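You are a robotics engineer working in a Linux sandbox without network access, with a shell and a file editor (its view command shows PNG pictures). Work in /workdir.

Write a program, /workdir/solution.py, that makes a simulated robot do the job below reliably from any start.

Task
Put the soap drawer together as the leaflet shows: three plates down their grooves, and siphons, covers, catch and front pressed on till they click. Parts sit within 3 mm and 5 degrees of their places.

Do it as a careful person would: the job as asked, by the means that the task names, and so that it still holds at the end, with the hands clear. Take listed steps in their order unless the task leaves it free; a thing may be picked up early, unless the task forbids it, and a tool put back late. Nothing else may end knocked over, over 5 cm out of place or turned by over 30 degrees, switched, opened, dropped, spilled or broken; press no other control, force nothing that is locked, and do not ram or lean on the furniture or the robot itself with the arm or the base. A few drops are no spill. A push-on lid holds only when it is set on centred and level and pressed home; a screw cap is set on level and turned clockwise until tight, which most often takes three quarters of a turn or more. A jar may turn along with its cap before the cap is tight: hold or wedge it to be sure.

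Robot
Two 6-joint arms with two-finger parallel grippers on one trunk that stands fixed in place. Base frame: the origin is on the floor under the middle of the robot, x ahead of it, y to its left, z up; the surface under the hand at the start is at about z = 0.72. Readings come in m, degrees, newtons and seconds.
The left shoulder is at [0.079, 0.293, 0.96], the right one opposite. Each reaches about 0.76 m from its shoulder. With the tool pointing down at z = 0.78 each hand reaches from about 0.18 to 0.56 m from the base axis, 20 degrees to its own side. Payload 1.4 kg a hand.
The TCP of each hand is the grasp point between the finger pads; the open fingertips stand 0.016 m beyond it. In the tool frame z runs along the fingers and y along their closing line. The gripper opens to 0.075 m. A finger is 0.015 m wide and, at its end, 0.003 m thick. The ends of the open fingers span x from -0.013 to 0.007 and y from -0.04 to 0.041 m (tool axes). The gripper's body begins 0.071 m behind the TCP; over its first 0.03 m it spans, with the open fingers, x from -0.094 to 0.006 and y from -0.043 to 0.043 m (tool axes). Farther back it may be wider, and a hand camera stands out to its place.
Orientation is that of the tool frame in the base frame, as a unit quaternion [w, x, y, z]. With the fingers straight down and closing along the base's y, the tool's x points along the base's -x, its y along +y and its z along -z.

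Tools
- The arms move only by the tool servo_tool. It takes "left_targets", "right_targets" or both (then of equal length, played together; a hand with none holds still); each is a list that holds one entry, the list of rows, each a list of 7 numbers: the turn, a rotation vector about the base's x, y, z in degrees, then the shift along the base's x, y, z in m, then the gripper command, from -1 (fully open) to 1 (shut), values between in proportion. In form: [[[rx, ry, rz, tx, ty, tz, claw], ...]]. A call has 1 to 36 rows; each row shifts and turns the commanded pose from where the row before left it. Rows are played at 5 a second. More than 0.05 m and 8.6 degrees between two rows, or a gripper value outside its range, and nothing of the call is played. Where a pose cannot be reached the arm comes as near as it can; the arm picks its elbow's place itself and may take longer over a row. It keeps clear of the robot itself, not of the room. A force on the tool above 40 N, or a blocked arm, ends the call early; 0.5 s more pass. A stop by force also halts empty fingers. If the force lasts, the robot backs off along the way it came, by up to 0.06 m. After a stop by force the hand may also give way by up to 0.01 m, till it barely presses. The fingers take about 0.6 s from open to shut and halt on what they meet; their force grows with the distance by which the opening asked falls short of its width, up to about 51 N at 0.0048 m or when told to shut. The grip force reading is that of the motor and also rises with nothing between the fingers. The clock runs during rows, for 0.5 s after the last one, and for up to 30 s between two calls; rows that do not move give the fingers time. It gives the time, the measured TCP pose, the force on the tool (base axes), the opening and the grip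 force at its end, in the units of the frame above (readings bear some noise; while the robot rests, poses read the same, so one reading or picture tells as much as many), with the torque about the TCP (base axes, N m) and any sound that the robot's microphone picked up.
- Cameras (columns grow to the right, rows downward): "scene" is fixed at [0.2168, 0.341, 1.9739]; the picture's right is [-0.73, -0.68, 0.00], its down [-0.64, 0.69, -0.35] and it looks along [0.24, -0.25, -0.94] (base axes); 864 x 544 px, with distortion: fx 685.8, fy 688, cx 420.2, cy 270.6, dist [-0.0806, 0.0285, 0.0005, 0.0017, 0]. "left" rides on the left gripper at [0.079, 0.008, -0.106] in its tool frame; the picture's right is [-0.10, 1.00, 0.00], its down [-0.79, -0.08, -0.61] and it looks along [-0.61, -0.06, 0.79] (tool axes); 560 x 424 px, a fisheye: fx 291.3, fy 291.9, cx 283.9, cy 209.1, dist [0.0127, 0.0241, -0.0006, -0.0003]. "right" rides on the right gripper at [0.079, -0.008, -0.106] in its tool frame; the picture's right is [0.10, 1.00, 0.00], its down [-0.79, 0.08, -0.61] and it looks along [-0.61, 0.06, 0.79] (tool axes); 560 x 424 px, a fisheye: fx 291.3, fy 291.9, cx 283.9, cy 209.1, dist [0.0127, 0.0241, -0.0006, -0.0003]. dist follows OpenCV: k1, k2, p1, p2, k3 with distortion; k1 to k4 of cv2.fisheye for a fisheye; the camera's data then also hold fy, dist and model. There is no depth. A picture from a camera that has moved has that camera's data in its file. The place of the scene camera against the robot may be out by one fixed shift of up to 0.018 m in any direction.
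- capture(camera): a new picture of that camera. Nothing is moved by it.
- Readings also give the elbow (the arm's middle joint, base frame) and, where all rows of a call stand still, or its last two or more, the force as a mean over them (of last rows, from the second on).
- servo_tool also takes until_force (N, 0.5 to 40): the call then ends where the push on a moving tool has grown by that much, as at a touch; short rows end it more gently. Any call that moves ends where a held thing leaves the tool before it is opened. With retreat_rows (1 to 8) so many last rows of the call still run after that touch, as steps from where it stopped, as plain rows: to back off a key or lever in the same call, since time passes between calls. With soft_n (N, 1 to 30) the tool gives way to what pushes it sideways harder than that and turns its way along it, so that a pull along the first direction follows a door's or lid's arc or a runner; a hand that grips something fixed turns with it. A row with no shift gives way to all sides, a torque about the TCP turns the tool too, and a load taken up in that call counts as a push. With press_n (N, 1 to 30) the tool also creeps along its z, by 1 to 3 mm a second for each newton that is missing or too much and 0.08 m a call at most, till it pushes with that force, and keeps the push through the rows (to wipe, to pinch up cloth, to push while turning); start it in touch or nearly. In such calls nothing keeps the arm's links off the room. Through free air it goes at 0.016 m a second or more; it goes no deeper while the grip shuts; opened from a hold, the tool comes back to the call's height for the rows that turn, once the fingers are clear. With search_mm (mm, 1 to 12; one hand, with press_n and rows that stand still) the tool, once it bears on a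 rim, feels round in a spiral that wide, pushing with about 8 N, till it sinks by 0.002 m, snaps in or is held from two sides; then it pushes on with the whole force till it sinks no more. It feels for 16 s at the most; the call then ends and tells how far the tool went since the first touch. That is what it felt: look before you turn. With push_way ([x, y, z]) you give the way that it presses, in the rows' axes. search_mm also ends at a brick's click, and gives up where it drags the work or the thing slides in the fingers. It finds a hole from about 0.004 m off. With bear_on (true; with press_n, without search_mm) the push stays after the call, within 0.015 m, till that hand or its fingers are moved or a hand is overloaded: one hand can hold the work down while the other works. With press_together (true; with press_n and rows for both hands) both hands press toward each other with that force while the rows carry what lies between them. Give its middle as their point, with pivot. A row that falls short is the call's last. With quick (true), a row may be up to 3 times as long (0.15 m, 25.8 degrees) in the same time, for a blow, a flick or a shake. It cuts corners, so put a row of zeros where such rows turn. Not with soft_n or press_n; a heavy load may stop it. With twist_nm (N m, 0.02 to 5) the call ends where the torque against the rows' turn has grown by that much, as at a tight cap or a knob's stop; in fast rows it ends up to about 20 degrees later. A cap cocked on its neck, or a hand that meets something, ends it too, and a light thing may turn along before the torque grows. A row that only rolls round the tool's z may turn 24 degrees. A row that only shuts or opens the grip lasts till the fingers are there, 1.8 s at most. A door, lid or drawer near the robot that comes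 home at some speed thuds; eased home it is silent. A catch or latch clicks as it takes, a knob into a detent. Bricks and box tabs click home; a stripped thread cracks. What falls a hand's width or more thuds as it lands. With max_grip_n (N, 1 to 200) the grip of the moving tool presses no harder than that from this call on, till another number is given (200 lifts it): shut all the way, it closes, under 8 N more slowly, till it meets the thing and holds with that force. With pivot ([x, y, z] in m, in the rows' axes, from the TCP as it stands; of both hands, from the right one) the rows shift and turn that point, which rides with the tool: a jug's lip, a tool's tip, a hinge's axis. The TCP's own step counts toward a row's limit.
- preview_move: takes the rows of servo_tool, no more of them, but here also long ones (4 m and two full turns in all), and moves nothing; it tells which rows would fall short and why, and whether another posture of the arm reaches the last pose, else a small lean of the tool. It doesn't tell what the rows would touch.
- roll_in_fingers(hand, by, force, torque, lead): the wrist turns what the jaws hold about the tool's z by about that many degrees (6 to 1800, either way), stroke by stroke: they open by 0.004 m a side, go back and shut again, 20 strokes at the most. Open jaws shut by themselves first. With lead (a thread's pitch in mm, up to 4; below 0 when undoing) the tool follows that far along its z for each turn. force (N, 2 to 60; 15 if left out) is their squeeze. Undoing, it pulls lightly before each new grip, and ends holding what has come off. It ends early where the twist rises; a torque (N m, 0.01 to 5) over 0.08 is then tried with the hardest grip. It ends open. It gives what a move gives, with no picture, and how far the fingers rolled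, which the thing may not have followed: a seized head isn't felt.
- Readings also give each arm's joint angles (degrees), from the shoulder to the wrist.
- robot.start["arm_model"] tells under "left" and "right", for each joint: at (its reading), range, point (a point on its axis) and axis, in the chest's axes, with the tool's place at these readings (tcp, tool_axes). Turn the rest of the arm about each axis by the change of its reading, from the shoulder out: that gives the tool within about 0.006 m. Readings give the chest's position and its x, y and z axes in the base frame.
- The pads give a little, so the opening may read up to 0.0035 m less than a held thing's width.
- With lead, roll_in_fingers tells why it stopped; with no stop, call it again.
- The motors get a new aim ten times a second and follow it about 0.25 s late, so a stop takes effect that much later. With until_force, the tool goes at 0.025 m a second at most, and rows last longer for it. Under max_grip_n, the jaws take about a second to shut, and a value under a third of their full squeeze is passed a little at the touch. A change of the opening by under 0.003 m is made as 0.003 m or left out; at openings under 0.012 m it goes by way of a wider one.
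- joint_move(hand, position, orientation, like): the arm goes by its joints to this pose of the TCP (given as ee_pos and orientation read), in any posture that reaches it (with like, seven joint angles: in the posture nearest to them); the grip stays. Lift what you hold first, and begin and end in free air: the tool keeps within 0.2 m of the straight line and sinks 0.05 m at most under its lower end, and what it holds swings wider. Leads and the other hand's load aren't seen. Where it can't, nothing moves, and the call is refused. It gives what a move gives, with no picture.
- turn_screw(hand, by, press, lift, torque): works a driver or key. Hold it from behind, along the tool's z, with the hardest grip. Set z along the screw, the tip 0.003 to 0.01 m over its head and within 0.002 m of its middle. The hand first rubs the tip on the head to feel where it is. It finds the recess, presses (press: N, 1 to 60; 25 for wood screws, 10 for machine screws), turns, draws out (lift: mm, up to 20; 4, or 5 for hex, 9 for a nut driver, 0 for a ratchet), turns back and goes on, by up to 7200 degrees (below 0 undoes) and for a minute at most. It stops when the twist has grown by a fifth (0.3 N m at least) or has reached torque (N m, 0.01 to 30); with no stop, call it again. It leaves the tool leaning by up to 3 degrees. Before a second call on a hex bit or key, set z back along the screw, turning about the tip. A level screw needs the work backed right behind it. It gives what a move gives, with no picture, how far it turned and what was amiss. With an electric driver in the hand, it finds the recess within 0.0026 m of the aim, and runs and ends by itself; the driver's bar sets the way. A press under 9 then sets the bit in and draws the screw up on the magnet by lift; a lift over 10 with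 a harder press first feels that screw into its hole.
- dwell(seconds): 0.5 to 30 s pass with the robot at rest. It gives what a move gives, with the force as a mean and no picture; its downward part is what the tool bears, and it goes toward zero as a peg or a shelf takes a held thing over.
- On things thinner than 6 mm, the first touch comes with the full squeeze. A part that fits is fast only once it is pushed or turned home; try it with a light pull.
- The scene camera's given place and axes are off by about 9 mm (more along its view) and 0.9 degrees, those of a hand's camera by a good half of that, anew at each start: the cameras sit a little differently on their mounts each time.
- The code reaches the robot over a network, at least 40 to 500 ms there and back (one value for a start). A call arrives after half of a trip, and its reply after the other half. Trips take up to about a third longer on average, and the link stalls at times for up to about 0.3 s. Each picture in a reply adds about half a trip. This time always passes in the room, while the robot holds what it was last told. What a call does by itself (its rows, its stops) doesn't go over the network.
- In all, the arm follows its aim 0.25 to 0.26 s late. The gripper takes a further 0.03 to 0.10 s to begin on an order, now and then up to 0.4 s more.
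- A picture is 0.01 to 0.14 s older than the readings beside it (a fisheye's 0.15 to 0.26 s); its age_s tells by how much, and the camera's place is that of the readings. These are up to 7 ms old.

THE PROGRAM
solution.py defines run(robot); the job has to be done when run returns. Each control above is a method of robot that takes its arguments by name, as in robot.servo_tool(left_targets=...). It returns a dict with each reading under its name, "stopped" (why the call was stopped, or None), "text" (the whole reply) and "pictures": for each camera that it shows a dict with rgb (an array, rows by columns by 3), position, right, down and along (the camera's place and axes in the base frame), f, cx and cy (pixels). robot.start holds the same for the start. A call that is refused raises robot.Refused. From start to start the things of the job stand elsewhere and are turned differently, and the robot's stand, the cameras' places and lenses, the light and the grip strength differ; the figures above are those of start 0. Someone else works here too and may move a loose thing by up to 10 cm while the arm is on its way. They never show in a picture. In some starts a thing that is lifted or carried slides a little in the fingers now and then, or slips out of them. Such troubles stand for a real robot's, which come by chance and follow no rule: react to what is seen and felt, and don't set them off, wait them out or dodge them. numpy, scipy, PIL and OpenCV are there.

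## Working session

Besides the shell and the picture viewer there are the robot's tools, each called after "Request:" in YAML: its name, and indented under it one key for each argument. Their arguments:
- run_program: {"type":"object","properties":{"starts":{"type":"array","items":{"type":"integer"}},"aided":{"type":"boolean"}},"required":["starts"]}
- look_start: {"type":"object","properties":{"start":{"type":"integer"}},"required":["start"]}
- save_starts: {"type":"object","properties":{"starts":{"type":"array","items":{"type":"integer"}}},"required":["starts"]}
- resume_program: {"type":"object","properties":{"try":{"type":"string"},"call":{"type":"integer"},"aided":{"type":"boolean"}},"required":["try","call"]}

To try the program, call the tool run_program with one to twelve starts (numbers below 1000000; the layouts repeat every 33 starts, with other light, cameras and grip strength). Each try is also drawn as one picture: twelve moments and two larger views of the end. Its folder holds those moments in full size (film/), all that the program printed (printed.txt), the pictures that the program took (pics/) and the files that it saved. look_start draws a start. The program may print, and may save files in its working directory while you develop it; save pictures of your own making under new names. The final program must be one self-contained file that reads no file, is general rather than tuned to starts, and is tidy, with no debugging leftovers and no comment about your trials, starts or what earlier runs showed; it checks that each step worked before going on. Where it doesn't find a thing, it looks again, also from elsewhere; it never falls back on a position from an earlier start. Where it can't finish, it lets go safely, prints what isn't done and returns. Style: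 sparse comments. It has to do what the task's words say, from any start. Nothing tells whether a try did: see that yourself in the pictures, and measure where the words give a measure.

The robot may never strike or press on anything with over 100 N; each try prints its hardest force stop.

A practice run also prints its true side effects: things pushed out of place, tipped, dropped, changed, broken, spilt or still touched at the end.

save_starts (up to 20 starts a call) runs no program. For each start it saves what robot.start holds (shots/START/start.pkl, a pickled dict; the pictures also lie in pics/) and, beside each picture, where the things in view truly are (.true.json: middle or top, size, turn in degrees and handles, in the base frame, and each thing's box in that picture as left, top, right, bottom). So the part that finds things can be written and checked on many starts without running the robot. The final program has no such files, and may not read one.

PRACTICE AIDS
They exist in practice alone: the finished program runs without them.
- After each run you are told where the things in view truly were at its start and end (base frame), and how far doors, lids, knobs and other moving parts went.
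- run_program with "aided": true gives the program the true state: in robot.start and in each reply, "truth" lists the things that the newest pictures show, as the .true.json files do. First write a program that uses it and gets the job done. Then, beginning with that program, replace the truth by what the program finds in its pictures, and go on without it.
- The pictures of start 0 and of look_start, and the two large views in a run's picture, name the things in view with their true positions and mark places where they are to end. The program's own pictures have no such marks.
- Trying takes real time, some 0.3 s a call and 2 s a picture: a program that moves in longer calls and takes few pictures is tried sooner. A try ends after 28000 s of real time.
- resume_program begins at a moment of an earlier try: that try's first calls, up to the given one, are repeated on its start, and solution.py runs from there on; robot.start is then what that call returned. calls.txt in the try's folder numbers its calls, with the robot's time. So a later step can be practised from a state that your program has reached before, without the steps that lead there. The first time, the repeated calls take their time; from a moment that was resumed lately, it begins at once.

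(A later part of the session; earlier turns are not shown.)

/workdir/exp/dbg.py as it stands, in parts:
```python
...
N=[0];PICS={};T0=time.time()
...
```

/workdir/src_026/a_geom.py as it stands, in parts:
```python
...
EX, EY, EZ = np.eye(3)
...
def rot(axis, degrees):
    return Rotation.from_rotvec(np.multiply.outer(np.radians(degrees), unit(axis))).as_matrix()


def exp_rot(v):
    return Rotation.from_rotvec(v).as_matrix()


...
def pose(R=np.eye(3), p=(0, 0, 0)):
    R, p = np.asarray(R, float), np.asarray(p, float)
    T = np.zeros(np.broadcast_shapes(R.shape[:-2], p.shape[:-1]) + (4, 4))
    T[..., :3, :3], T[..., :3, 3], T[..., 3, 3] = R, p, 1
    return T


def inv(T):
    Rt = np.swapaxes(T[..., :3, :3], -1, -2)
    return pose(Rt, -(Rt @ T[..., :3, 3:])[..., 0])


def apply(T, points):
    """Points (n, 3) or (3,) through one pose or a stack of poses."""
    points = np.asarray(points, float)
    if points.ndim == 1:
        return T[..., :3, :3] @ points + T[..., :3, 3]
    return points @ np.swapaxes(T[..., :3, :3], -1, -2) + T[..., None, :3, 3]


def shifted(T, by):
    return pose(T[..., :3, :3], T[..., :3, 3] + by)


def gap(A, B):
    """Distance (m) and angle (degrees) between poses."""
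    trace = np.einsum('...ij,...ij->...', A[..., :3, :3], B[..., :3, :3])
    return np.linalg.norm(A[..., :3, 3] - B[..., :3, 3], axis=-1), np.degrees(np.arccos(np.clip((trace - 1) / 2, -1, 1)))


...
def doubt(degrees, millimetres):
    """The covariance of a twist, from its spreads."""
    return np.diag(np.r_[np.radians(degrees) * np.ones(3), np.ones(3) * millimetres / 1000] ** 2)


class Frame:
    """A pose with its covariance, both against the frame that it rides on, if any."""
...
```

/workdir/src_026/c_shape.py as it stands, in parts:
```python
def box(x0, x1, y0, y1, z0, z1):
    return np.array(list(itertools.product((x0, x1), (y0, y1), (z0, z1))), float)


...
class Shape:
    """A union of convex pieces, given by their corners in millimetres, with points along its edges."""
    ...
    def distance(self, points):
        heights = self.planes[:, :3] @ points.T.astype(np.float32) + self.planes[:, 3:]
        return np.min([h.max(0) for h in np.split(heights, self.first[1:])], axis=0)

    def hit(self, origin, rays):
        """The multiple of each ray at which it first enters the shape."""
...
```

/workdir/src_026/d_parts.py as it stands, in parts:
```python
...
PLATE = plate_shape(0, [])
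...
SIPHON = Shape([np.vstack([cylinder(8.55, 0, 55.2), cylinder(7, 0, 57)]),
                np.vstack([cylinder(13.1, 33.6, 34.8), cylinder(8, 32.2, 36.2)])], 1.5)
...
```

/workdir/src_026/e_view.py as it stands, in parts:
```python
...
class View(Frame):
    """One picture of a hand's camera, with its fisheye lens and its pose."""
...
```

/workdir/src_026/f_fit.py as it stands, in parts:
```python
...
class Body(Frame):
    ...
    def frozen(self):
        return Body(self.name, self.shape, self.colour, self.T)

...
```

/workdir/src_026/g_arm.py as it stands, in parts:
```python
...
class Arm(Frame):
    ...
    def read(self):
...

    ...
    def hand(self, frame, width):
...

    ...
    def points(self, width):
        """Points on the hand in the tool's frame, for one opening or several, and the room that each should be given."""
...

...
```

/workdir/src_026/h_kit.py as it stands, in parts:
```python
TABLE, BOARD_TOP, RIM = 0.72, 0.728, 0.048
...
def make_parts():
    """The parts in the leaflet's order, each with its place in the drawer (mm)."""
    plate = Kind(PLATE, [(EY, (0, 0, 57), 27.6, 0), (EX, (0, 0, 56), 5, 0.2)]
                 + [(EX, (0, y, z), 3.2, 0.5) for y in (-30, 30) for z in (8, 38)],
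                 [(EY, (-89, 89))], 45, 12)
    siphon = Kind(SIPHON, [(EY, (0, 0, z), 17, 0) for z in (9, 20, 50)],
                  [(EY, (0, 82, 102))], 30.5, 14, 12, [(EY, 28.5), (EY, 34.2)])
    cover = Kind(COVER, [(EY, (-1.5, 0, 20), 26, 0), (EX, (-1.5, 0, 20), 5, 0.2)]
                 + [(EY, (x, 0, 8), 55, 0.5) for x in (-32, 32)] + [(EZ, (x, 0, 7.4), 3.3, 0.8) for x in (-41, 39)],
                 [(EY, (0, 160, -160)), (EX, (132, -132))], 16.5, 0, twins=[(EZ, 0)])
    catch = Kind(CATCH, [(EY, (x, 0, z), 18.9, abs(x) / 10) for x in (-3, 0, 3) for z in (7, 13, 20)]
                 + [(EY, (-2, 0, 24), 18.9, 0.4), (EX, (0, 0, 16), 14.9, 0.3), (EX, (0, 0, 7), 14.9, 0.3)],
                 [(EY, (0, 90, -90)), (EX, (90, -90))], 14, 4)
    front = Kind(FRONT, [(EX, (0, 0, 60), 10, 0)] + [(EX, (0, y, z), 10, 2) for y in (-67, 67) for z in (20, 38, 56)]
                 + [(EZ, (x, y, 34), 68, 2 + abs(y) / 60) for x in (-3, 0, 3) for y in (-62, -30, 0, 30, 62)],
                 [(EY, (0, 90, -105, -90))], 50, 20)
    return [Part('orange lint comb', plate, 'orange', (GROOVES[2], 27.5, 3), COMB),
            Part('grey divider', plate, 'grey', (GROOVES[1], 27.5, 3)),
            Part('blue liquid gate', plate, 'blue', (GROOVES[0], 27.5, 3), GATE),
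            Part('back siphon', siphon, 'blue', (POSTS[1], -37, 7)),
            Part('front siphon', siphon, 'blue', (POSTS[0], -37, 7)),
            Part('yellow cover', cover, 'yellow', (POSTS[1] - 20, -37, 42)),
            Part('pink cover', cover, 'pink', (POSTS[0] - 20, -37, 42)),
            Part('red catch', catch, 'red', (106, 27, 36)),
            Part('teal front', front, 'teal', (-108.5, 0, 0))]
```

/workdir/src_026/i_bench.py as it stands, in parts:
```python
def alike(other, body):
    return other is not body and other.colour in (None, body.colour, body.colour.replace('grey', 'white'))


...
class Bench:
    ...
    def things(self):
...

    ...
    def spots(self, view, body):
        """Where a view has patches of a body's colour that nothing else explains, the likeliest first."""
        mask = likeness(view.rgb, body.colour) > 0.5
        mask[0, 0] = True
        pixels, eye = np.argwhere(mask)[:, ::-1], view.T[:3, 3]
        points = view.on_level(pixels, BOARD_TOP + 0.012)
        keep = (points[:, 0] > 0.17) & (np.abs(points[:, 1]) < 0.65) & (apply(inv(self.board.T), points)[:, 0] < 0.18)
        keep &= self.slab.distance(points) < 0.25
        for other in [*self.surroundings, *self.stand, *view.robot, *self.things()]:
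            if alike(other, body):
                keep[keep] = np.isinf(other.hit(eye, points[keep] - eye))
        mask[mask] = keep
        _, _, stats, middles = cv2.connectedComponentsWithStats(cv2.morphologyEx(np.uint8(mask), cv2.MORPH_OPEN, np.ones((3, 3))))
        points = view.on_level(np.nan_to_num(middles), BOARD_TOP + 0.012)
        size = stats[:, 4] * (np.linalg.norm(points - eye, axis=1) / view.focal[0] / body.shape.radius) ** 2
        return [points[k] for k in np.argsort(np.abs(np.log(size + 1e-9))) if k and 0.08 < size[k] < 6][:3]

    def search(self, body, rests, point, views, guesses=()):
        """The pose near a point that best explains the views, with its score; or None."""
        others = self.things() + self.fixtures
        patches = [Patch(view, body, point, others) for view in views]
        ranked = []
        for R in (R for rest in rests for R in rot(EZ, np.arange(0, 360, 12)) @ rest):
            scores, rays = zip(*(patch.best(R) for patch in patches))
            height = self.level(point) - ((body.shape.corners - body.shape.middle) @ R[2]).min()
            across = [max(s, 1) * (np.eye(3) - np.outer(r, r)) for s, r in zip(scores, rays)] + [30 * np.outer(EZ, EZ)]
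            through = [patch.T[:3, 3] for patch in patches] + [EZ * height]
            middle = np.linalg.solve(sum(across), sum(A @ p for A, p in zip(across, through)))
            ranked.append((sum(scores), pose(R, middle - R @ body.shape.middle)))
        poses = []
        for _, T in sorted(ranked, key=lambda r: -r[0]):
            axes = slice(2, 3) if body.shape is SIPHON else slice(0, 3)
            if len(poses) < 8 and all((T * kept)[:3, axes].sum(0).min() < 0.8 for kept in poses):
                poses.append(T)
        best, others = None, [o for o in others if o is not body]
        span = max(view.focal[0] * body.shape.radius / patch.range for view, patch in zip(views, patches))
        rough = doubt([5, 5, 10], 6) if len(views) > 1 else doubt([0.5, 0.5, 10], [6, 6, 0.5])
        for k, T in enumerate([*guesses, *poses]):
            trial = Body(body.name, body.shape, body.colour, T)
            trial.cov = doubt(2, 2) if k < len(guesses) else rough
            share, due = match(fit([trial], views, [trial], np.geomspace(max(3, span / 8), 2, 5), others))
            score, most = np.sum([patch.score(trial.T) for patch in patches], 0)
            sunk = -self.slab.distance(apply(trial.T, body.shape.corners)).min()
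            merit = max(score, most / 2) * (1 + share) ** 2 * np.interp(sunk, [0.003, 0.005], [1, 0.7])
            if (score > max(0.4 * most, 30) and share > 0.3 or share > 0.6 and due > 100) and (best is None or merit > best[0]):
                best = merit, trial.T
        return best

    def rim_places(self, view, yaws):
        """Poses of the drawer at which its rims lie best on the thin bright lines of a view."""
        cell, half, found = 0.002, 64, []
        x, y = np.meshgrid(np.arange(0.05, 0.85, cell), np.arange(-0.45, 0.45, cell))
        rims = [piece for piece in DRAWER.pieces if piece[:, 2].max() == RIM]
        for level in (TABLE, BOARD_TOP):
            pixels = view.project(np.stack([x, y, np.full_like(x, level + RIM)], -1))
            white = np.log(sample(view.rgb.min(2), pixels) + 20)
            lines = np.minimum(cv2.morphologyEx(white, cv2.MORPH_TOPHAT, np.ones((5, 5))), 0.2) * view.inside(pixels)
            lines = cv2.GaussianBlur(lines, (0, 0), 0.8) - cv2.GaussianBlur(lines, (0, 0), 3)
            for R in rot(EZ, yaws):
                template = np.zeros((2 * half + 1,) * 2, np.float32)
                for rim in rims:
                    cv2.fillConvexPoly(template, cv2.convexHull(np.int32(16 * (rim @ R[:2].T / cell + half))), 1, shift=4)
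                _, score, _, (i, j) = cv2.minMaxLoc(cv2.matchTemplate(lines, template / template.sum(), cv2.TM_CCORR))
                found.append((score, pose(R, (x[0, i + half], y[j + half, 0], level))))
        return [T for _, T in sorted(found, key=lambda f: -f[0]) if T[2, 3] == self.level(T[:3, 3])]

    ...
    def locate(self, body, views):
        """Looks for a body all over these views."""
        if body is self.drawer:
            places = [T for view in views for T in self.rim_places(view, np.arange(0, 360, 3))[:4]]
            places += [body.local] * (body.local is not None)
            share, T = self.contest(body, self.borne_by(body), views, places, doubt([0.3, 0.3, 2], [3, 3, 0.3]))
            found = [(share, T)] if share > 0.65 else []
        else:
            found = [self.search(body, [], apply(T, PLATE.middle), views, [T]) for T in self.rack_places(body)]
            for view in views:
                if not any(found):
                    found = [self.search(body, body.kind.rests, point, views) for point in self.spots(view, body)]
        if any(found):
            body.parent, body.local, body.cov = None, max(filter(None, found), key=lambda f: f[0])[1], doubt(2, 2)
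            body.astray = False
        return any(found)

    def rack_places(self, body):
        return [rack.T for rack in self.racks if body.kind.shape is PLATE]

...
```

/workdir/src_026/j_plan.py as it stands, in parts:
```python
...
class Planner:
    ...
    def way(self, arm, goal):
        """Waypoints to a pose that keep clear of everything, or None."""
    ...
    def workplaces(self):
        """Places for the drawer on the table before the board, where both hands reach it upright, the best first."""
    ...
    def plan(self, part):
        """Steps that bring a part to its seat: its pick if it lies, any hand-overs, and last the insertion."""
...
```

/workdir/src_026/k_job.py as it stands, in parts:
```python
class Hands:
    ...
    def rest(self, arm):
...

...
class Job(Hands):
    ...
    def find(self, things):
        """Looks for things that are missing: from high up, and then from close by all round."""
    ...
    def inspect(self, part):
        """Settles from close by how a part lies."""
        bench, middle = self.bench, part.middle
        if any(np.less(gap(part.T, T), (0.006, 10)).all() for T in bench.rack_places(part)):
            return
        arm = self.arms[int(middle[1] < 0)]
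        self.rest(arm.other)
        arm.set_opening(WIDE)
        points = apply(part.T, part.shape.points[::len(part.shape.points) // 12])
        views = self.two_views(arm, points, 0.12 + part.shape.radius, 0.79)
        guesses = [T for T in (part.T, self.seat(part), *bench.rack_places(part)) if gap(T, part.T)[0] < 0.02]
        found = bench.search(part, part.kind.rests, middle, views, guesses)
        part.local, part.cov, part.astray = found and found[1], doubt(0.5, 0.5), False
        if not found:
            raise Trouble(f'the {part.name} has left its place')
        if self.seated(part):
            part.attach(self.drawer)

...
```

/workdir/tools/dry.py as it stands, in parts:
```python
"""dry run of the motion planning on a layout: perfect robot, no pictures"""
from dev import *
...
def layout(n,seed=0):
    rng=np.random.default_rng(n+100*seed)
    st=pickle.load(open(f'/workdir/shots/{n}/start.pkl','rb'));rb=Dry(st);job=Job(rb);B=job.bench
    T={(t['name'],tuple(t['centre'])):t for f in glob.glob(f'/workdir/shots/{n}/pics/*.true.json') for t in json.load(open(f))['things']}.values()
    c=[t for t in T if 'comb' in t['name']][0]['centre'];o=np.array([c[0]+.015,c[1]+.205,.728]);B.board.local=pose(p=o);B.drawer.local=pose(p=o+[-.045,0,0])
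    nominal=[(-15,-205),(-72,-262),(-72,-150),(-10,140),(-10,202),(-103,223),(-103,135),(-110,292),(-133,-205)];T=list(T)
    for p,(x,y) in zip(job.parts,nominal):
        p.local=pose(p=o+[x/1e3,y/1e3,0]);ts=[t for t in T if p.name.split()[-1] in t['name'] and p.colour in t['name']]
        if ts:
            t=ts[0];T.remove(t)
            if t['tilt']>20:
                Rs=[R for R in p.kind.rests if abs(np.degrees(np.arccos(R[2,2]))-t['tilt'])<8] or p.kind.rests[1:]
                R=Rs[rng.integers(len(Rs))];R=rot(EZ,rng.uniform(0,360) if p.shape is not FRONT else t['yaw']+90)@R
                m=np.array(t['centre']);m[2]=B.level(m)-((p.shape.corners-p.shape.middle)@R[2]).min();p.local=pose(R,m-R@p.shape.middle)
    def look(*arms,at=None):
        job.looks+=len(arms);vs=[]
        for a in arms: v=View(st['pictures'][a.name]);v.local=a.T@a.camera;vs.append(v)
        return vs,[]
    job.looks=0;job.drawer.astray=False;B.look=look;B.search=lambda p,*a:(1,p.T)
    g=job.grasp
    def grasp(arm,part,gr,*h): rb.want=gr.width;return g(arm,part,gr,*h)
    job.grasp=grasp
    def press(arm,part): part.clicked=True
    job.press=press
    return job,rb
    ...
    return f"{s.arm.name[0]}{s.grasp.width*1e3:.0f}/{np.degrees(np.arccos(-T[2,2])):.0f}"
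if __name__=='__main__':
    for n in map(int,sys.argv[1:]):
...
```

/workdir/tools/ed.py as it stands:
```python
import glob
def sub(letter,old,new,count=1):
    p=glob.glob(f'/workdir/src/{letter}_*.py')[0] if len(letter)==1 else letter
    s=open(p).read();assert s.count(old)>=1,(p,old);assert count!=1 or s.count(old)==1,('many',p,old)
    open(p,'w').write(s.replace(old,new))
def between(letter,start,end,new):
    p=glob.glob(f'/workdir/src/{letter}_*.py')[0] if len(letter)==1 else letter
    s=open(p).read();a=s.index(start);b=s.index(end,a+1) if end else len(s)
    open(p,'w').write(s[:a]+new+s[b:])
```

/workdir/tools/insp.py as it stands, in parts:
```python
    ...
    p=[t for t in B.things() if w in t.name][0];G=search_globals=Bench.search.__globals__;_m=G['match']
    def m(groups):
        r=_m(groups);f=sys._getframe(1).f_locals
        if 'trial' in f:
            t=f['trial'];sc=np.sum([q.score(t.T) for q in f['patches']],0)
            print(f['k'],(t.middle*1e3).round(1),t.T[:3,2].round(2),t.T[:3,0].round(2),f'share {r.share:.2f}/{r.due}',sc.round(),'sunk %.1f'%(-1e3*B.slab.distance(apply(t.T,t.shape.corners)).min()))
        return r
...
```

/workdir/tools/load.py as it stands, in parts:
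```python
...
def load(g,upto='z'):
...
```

```bash
cd /workdir/tools && cat ../tmp/i1.txt; ls ../shots | tr '\n' ' ' | cut -c1-600; ls ../shots/0 ../shots/113 ../shots/113/pics
```

```text
Traceback (most recent call last):
  File "/workdir/tools/inspall.py", line 24, in <module>
    try: job,V=views_of(r,calls)
               ~~~~~~~~^^^^^^^^^
  File "/workdir/tools/insp.py", line 7, in views_of
    job,arms,V=from_look(f'/workdir/runs/{r}/ov/{n:04d}.pkl');job.bench.settle(arms,V)
                                                              ~~~~~~~~~~~~~~~~^^^^^^^^
  File "/workdir/src/i_bench.py", line 246, in settle
    if any([self.resight(arm, view, anchors, groups) for arm, view in zip(arms, views)]):
            ~~~~~~~~~~~~^^^^^^^^^^^^^^^^^^^^^^^^^^^^
  File "/workdir/src/i_bench.py", line 277, in resight
    whole, drawer = match(groups), match(groups, [self.drawer])
                                   ~~~~~^^^^^^^^^^^^^^^^^^^^^^^
TypeError: m() takes 1 positional argument but 2 were given
0 1 10 100258 10267 11 113 12 1273 13 132 14 15 16 17 18 19 2 20 200 200259 201 202 20268 203 204 205 206 207 208 209 21 210 211 212 213 214 215 216 217 218 219 22 220 221 222 223 224 225 226 227 2274 228 229 23 230 231 232 233 234 235 236 237 238 239 24 240 241 242 243 244 245 246 247 248 249 25 250 251 252 253 254 255 256 257 26 27 28 29 3 30 300260 30269 31 32 3275 4 400261 40270 4276 5 500262 50271 5277 6 600263 60272 7 700264 8 800265 9 900266 
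../shots/0:
pics
start.pkl

../shots/113:
pics
start.pkl

../shots/113/pics:
000_left.json
000_left.png
000_left.true.json
000_right.json
000_right.png
000_right.true.json
000_scene.json
000_scene.png
000_scene.true.json
```

```bash
cd /workdir/tools && sed -i 's/def m(groups):/def m(groups,*a):/; s/r=_m(groups);/r=_m(groups,*a);/' inspall.py insp.py && (OMP_NUM_THREADS=1 timeout 560 python3 inspall.py '026_*' > ../tmp/i1.txt 2>&1 & OMP_NUM_THREADS=1 timeout 560 python3 inspall.py '019_*' > ../tmp/i2.txt 2>&1; wait); cat ../tmp/i1.txt ../tmp/i2.txt | awk '{for(i=1;i<=NF;i++) if($i=="best") print $(i+1), $0}' | sort -n | head -30; wc -l ../tmp/i?.txt
```

```text
0.54 26:10267 628 631 red catch best 0.54 1345/1510 k0 rival 0.44 1333/1544 
0.69 26:204 501 504 pink cove best 0.69  834/ 876 k0 rival 0.58  785/ 895 
0.71 26:240 451 454 pink cove best 0.71  821/ 857 k0 rival 0.58  769/ 879 
0.72 19:65 500 503 yellow co best 0.72  861/ 889 k0 rival 0.62  820/ 909 
0.72 26:217 388 391 yellow co best 0.72  846/ 860 k0 rival 0.62  813/ 879 
0.73 19:62 566 569 teal fron best 0.73  412/ 611 k0 rival 0.39  362/ 602 
0.76 19:62 434 437 pink cove best 0.76  759/ 835 k0 rival 0.62  704/ 854 
0.76 26:132 441 444 pink cove best 0.76  830/ 868 k0 rival 0.64  786/ 887 
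0.77 19:69 571 574 teal fron best 0.77  617/ 741 k0 rival 0.48  565/ 695 
0.77 19:77 524 527 pink cove best 0.77  798/ 854 k0 rival 0.62  737/ 874 
0.78 26:222 407 410 yellow co best 0.78  831/ 856 k0 rival 0.66  788/ 879 
0.78 26:222 467 470 pink cove best 0.78  800/ 855 k0 rival 0.62  750/ 862 
0.79 19:62 69 72 orange li best 0.79  186/ 241 k1 rival 0.04 -576/ 743 
0.79 19:75 495 498 pink cove best 0.79  821/ 878 k1 rival 0.66  763/ 899 
0.79 19:77 671 674 teal fron best 0.79  701/ 763 k1 rival 0.54  656/ 772 
0.79 26:10267 383 386 front sip best 0.79  657/ 714 k1 rival 0.48  585/ 712 
0.79 26:204 435 438 yellow co best 0.79  589/ 704 k0 rival 0.68  558/ 729 
0.79 26:222 588 591 teal fron best 0.79  735/ 934 k0 rival 0.49  706/ 899 
0.80 19:63 112 115 grey divi best 0.80  437/ 508 k1 rival 0.19  157/ 599 
0.80 26:240 607 610 teal fron best 0.80  469/ 621 k1 rival 0.41  420/ 643 
0.80 26:60272 468 471 yellow co best 0.80  244/ 716 k0 rival 0.71  212/ 752 
0.81 26:200 390 393 yellow co best 0.81  841/ 867 k0 rival 0.71  803/ 877 
0.81 26:240 397 400 yellow co best 0.81  814/ 829 k0 rival 0.70  779/ 847 
0.82 19:65 602 605 red catch best 0.82 1022/1144 k1 rival 0.46  781/1327 
0.82 26:10267 549 552 pink cove best 0.82  826/ 877 k0 rival 0.70  781/ 892 
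0.82 26:132 387 390 yellow co best 0.82  541/ 665 k1 rival 0.68  522/ 693 
0.82 26:217 562 565 teal fron best 0.82  481/ 646 k0 rival 0.38  416/ 649 
0.83 19:62 385 388 yellow co best 0.83  858/ 893 k0 rival 0.71  801/ 909 
0.83 19:64 381 384 yellow co best 0.83  844/ 850 k1 rival 0.69  804/ 868 
0.83 26:113 602 605 teal fron best 0.83 1041/1120 k1 rival 0.57 1029/1102 
  60 ../tmp/i1.txt
  62 ../tmp/i2.txt
 122 total
```

```bash
cd /workdir/tools && cat > synth.py <<'E'
"""offline test of finding and planning for a part that has fallen: drawn pictures, perfect robot. synth.py first last [over]"""
from dry import *
RGB=dict(red=(225,85,80),orange=(240,145,55),yellow=(240,220,85),teal=(45,150,125),blue=(70,115,195),pink=(235,170,205),green=(72,108,82),white=(225,225,225),grey=(125,128,138),wood=(205,165,110))
def cast(b,eye,rays):
    T,S=b.T,b.shape;o=(eye-T[:3,3])@T[:3,:3];r=(rays@T[:3,:3]).astype(np.float32);out=np.full(len(r),np.inf);N=np.zeros((len(r),3))
    for piece,P in zip(S.pieces,np.split(S.planes,S.first[1:])):
        m=(piece.min(0)+piece.max(0))/2;rad=np.linalg.norm(piece-m,axis=1).max();way=m-o
        k=np.flatnonzero(np.maximum(r@way.astype(np.float32),0)**2>(way@way-rad**2))
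        if not len(k): continue
        rate=P[:,:3]@r[k].T+1e-12;t=-(P[:,:3]@o+P[:,3])[:,None]/rate
        e=np.where(rate<0,t,0);f=e.argmax(0);e=e.max(0);ok=(e<np.where(rate>0,t,1e9).min(0))&(e<out[k])&(e>0)
        for h in S.holes: c=h.mean(0);ok&=np.linalg.norm((o+r[k]*e[:,None]-c)[:,:2],axis=1)>np.linalg.norm(h[0]-c)
        out[k[ok]]=e[ok];N[k[ok]]=P[f[ok],:3]
    return out,N@T[:3,:3].T
_rays={}
def render(pic,T,bodies,rng):
    key=pic['cx']
    if key not in _rays:
        v=View(pic);v.local=np.eye(4);_rays[key]=v.rays(np.mgrid[:v.size[0],:v.size[1]].T.reshape(-1,2))
    rays=_rays[key]@T[:3,:3].T;eye=T[:3,3]
    depth=np.where(rays[:,2]<-.05,(TABLE-eye[2])/np.minimum(rays[:,2],-.05),9);img=np.tile(np.float32([200,190,170]),(len(rays),1))
    for b in bodies:
        t,n=cast(b,eye,rays);k=t<depth;depth[k]=t[k]
        img[k]=np.outer(.62+.33*np.clip(n[k,2],-.5,1)+.08*n[k,0]+.05*n[k,1],RGB.get(b.colour,(55,55,52)))
    img=cv2.GaussianBlur(img.reshape(pic['rgb'].shape),(0,0),.9)+rng.normal(0,2,pic['rgb'].shape)
    return dict(pic,rgb=np.uint8(np.clip(img,0,255)),position=T[:3,3],right=T[:3,0],down=T[:3,1],along=T[:3,2])
def fall(S,T,obst,rng):
    q=rng.uniform(S.low,S.high,(20000,3));com=q[S.distance(q)<0].mean(0);pts=np.vstack([S.points[:S.solid:len(S.points)//350+1],S.corners[::len(S.corners)//80+1]])
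    cor=np.vstack([apply(b.T,b.shape.corners) for b in obst])
    def depth(Ts):
        P=apply(Ts,pts);flat=P.reshape(-1,3);d=flat[:,2]-TABLE
        for b in obst:
            L=apply(inv(b.T),flat);k=((L>b.shape.low)&(L<b.shape.high)).all(1)
            if k.any(): d[k]=np.minimum(d[k],b.shape.distance(L[k]))
        d=d.reshape(len(Ts),-1).min(1);c=cor[np.linalg.norm(cor-apply(Ts[0],S.middle),axis=1)<S.radius+.005]
        if len(c): d=np.minimum(d,S.distance(apply(inv(Ts),c).reshape(-1,3)).reshape(len(Ts),-1).min(1))
        return d
    idle=0
    for it in range(900):
        s=.0012*rng.choice([1,.4,.15]);c=apply(T,com);w=rng.normal(0,s/S.radius*1.2,(24,3));v=rng.normal(0,s*.6,(24,3))-[0,0,s*.3]
        w[0]=0;v[0]=[0,0,-.0015];R=exp_rot(w);Ts=pose(R,c+v-R@c)@T
        e=v[:,2]+.03*np.hypot(v[:,0],v[:,1])+9*(depth(Ts)<-.0002);k=e.argmin()
        if e[k]<0: T=Ts[k];idle=0
        else: idle+=1
        if idle>40: break
    return T
def scenario(seed,over):
    rng=np.random.default_rng(seed);job,rb=layout(seed%33,seed//33);B=job.bench;del B.look,B.search
    k=seed%9;part=job.parts[k]
    for a in job.arms: job.rest(a)
    B.drawer.local=job.workplace=job.planner.workplaces()[0]
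    for p in job.parts[:k]: p.parent,p.local,p.clicked=B.drawer,p.seat,p.snaps
    for p in B.things(): p.cov=doubt(.3,.5)
    for a in job.arms: a.error_cov=a.error_cov*.02
    f=f'/workdir/tmp/fall_{seed}_{over}.pkl'
    if os.path.exists(f): T=pickle.load(open(f,'rb'))
    else:
        end=(B.drawer.T@part.seat)[:3,3];s=rng.uniform(.7,1) if over else rng.uniform(0,.8)
        m=part.middle*(1-s)+end*s+rng.normal(0,.02,3);m[2]=.80+part.shape.radius;R=Rotation.random(1,rng).as_matrix()[0]
        T=fall(part.shape,pose(R,m-R@part.shape.middle),[b for b in B.things()+B.fixtures+[B.slab] if b is not part],rng);pickle.dump(T,open(f,'wb'))
    part.local=T;world=[b.frozen() for b in [B.board,*B.things(),*B.fixtures]]+[Body('s',Shape([box(-160,160,-330,330,-8,0)],100),'wood',B.board.T)]
    for b,o in zip(world,[B.board,*B.things()]): b.shape=o.shape
    part.local,part.astray=shifted(T,EZ*.2),True
    cams={a.name:a.camera.copy() for a in job.arms};rb.pics=0
    def capture(camera):
        a=job.arms[camera=='right'];rb.pics+=1
        robot=[b for x in job.arms for b in x.hand(Frame(x.read),x.width)[:3]]
        return dict(pictures={camera:render(rb.start['pictures'][camera],a.read@cams[camera],world+robot,rng)},text='',stopped=None)
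    rb.capture=capture
    return job,rb,part,T
def error(part,T):
    d=np.linalg.norm(part.middle-apply(T,part.shape.middle))*1e3
    return d,(np.degrees(np.arccos(np.clip(part.T[:3,2]@T[:3,2],-1,1))) if part.shape is SIPHON else min(gap(part.T,T@S)[1] for S in [np.eye(4)]+[pose(rot(EZ,180))]*(part.kind.shape is PLATE)))
if __name__=='__main__':
    over=int(sys.argv[1]);seeds=range(*map(int,sys.argv[2].split('-'))) if '-' in sys.argv[2] else map(int,sys.argv[2:])
    for seed in seeds:
        t=time.time();job,rb,part,T=scenario(seed,over);B=job.bench;m=apply(T,part.shape.middle)
        lean=min(np.degrees(np.arccos(np.clip(R[2]@T[2,:3],-1,1))) if part.shape is not SIPHON else abs(np.degrees(np.arccos(R[2,2])-np.arccos(T[2,2]))) for R in part.kind.rests)
        out=f'{seed} {part.name[:9]:9} in drawer {(apply(inv(B.drawer.T),m)*1e3).round().astype(int).tolist()} lean {lean:.0f}:'
        try:
            job.find([part])
            if part.local is None: out+=' NOT FOUND'
            else:
                out+=' found %.0f/%.0f'%error(part,T);job.inspect(part);d,a=error(part,T);out+=' insp %.1f/%.0f'%(d,a)+' WRONG'*int(d>2.5 or a>8)
        except Trouble as e: out+=' TROUBLE '+str(e)
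        part.parent,part.local=None,T;steps=job.planner.plan(part)
        print(out,'plan',' '.join(map(gtxt,steps)) or 'NONE',f'| {rb.pics} pics {time.time()-t:.0f}s',flush=True)
E
(OMP_NUM_THREADS=1 timeout 570 python3 synth.py 0 0-18 > ../tmp/s0.txt 2>&1 & OMP_NUM_THREADS=1 timeout 570 python3 synth.py 1 0-18 > ../tmp/s1.txt 2>&1; wait); cat ../tmp/s0.txt; echo; cat ../tmp/s1.txt
```

```text
0 orange li in drawer [-8, -116, 10] lean 0: NOT FOUND plan NONE | 18 pics 18s
1 grey divi in drawer [-160, -107, 9] lean 11: found 0/1 insp 0.2/0 plan NONE | 4 pics 5s
2 blue liqu in drawer [-94, -135, 78] lean 1: found 37/3 insp 0.1/0 plan l3/92 r28/62 r28/30 | 4 pics 5s
3 back siph in drawer [197, -183, 29] lean 0: found 0/1 insp 0.1/0 plan l17/31 r17/47 r17/15 | 4 pics 5s
4 front sip in drawer [115, -64, 12] lean 0: found 0/1 insp 0.1/0 plan l17/11 r17/79 l17/69 l17/15 | 4 pics 6s
5 yellow co in drawer [131, -48, 12] lean 1: found 11/179 insp 0.4/0 plan l55/3 r26/83 r26/30 | 4 pics 5s
6 pink cove in drawer [39, -130, 36] lean 45: found 14/102 insp 0.1/0 plan l3/38 r5/57 r5/7 | 6 pics 7s
7 red catch in drawer [246, -60, 7] lean 0: found 0/0 insp 0.2/0 plan l19/37 l19/52 | 4 pics 6s
8 teal fron in drawer [-172, -75, 23] lean 21: found 1/0 insp 0.1/0 plan r10/71 l10/76 l10/7 | 4 pics 7s
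9 orange li in drawer [-58, -73, 44] lean 42: found 29/45 TROUBLE the orange lint comb has left its place plan l3/49 r28/66 r28/7 | 18 pics 18s
10 grey divi in drawer [-46, -20, 37] lean 62: NOT FOUND plan l28/36 l28/7 | 18 pics 13s
11 blue liqu in drawer [-20, -204, 20] lean 14: found 0/1 insp 0.0/0 plan NONE | 4 pics 5s
12 back siph in drawer [-35, -319, 20] lean 1: found 1/1 insp 0.4/0 plan l17/33 l17/60 | 4 pics 5s
13 front sip in drawer [114, -17, 12] lean 0: found 1/0 insp 0.4/0 plan l17/33 l17/67 | 4 pics 5s
14 yellow co in drawer [61, -55, 54] lean 24: found 11/176 insp 10.3/179 WRONG plan r55/33 l26/86 l26/8 | 4 pics 8s
15 pink cove in drawer [39, -108, 16] lean 10: found 0/2 insp 0.2/0 plan l5/17 l5/7 | 4 pics 5s
16 red catch in drawer [288, -66, 9] lean 49: found 1/179 insp 1.2/176 WRONG plan l19/26 r19/57 r19/15 | 4 pics 9s
17 teal fron in drawer [-126, -61, 42] lean 47: found 14/176 insp 8.0/173 WRONG plan l10/55 r10/59 r10/7 | 4 pics 11s

0 orange li in drawer [57, 0, 45] lean 16: found 0/1 insp 0.2/0 plan r28/16 l3/59 r28/58 r28/15 | 4 pics 7s
1 grey divi in drawer [-26, -23, 50] lean 0: NOT FOUND plan r28/7 l3/39 r28/82 r28/23 | 18 pics 14s
2 blue liqu in drawer [-52, 16, 26] lean 44: NOT FOUND plan NONE | 18 pics 15s
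3 back siph in drawer [111, -41, 12] lean 1: found 1/1 insp 0.1/0 plan l17/20 l17/67 | 4 pics 5s
4 front sip in drawer [16, -38, 27] lean 30: found 5/39 insp 0.5/0 plan NONE | 4 pics 5s
5 yellow co in drawer [48, -19, 60] lean 41: found 4/179 TROUBLE the yellow cover has left its place plan l3/21 r26/39 r26/8 | 4 pics 5s
6 pink cove in drawer [-64, -86, 27] lean 42: found 14/34 insp 13.6/33 WRONG plan NONE | 4 pics 4s
7 red catch in drawer [134, 3, 7] lean 0: found 0/1 insp 0.3/0 plan l19/22 r19/73 r19/30 | 4 pics 7s
8 teal fron in drawer [-148, -3, 26] lean 19: found 6/172 insp 4.6/180 WRONG plan r68/26 l10/45 l10/7 | 4 pics 10s
9 orange li in drawer [25, 14, 49] lean 5: found 9/13 insp 7.4/0 WRONG plan r28/32 l3/67 r28/68 r28/7 | 4 pics 6s
10 grey divi in drawer [0, 36, 32] lean 47: NOT FOUND plan r28/13 r28/53 | 18 pics 13s
11 blue liqu in drawer [-33, -57, 33] lean 34: found 11/24 insp 0.2/0 plan NONE | 4 pics 9s
12 back siph in drawer [49, -134, 20] lean 1: found 0/0 insp 0.2/0 plan l17/25 l17/60 | 4 pics 5s
13 front sip in drawer [1, 21, 15] lean 0: found 2/176 insp 0.1/0 plan NONE | 4 pics 5s
14 yellow co in drawer [28, -17, 51] lean 19: found 12/179 insp 10.5/179 WRONG plan NONE | 4 pics 5s
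15 pink cove in drawer [-51, -73, 35] lean 24: found 0/2 insp 0.2/0 plan r26/43 r26/22 | 4 pics 7s
16 red catch in drawer [167, 2, 9] lean 49: found 1/179 insp 1.4/178 WRONG plan r19/11 l19/63 l19/8 | 4 pics 9s
17 teal fron in drawer [-142, -16, 37] lean 21: found 0/0 insp 0.4/0 plan r68/36 l10/73 l10/15 | 4 pics 10s
```

```bash
cd /workdir/tools && PYTHONPATH=. python3 - <<'E'
from ed import *
sub('h',"[(EY, (0, 82, 102))]","[(EY, (0, 82, 102, 180))]")
sub('h',"[(EY, (0, 90, -90)), (EX, (90, -90))], 14, 4)","[(EY, (0, 90, 140, -90)), (EX, (90, -90))], 14, 4)")
E
grep -n "def facing" -A8 ../src/a_geom.py; grep -n "def doubt" -A6 ../src/a_geom.py; grep -n "def gap" -A8 ../src/a_geom.py; head -20 ../src/a_geom.py; for r in 019_start62 019_start63; do grep -m3 -A4 "> inspect \(orange\|grey\)" ../runs/$r/log.txt | grep -v " look " | cut -c1-260 | tail -3; grep "plan " ../runs/$r/log.txt | head -3 | cut -c1-300; done
```

```text
36:def facing(z):
37-    """Axes whose third points this way."""
38-    z = unit(z)
39-    x = unit(np.cross(np.eye(3)[np.abs(z).argmin()], z))
40-    return np.stack([x, np.cross(z, x), z], 1)
41-
42-
43-def pose(R=np.eye(3), p=(0, 0, 0)):
44-    R, p = np.asarray(R, float), np.asarray(p, float)
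94:def doubt(degrees, millimetres):
95-    """The covariance of a twist, from its spreads."""
96-    return np.diag(np.r_[np.radians(degrees) * np.ones(3), np.ones(3) * millimetres / 1000] ** 2)
97-
98-
99-class Frame:
100-    """A pose with its covariance, both against the frame that it rides on, if any."""
67:def gap(A, B):
68-    """Distance (m) and angle (degrees) between poses."""
69-    trace = np.einsum('...ij,...ij->...', A[..., :3, :3], B[..., :3, :3])
70-    return np.linalg.norm(A[..., :3, 3] - B[..., :3, 3], axis=-1), np.degrees(np.arccos(np.clip((trace - 1) / 2, -1, 1)))
71-
72-
73-def heading(T):
74-    return np.degrees(np.arctan2(T[1, 0], T[0, 0]))
75-
"""Puts the soap drawer together.

Models of the parts are matched to the pictures. The drawer is brought to where both hands reach it, each part is led
into its seat by sight and pressed till it clicks, and the drawer is put back on the board.
"""
import itertools
from collections import namedtuple

import cv2
import numpy as np
from scipy.linalg import block_diag
from scipy.optimize import least_squares
from scipy.spatial import ConvexHull
from scipy.spatial.transform import Rotation

EX, EY, EZ = np.eye(3)


def unit(v):
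    v = np.asarray(v, float)
[131|347] plan right w28 at[-0.7  0.  62. ] z[0.14, 0.01, -0.99] xz-0.14 room37 | right w28 at[-0.7  0.  62. ] z[-0.0, 0.13, -0.99] xz-0.13 room47
[131|347] > pick grey divider
[132|348] set_opening right 43.6 -> 43.1
[72|209] plan right w28 at[-3.1  0.  64.4] z[0.39, -0.0, -0.92] xz-0.39 room39 | right w28 at[-3.1  0.  64.4] z[-0.01, 0.38, -0.92] xz-0.38 room62
[86|236] plan right w27 at[-3.  -0.2 63. ] z[-0.0, 0.37, -0.93] xz-0.37 room61
[131|347] plan right w28 at[-0.7  0.  62. ] z[0.14, 0.01, -0.99] xz-0.14 room37 | right w28 at[-0.7  0.  62. ] z[-0.0, 0.13, -0.99] xz-0.13 room47
[107|277] > inspect grey divider
[107|277] > rest left
[109|284] set_opening right 75.0 -> 75.1
[63|172] plan right w28 at[-3.1  0.  64.4] z[0.38, -0.0, -0.93] xz-0.38 room46 | right w28 at[-3.1  0.  64.4] z[-0.02, 0.38, -0.92] xz-0.38 room62
[77|200] plan right w27 at[-1.5 -0.1 63.3] z[-0.02, 0.36, -0.93] xz-0.37 room60
[115|299] plan right w28 at[-0.7  0.  62. ] z[0.17, -0.0, -0.99] xz-0.17 room40 | right w28 at[-0.7  0.  62. ] z[-0.01, 0.13, -0.99] xz-0.13 room47
```

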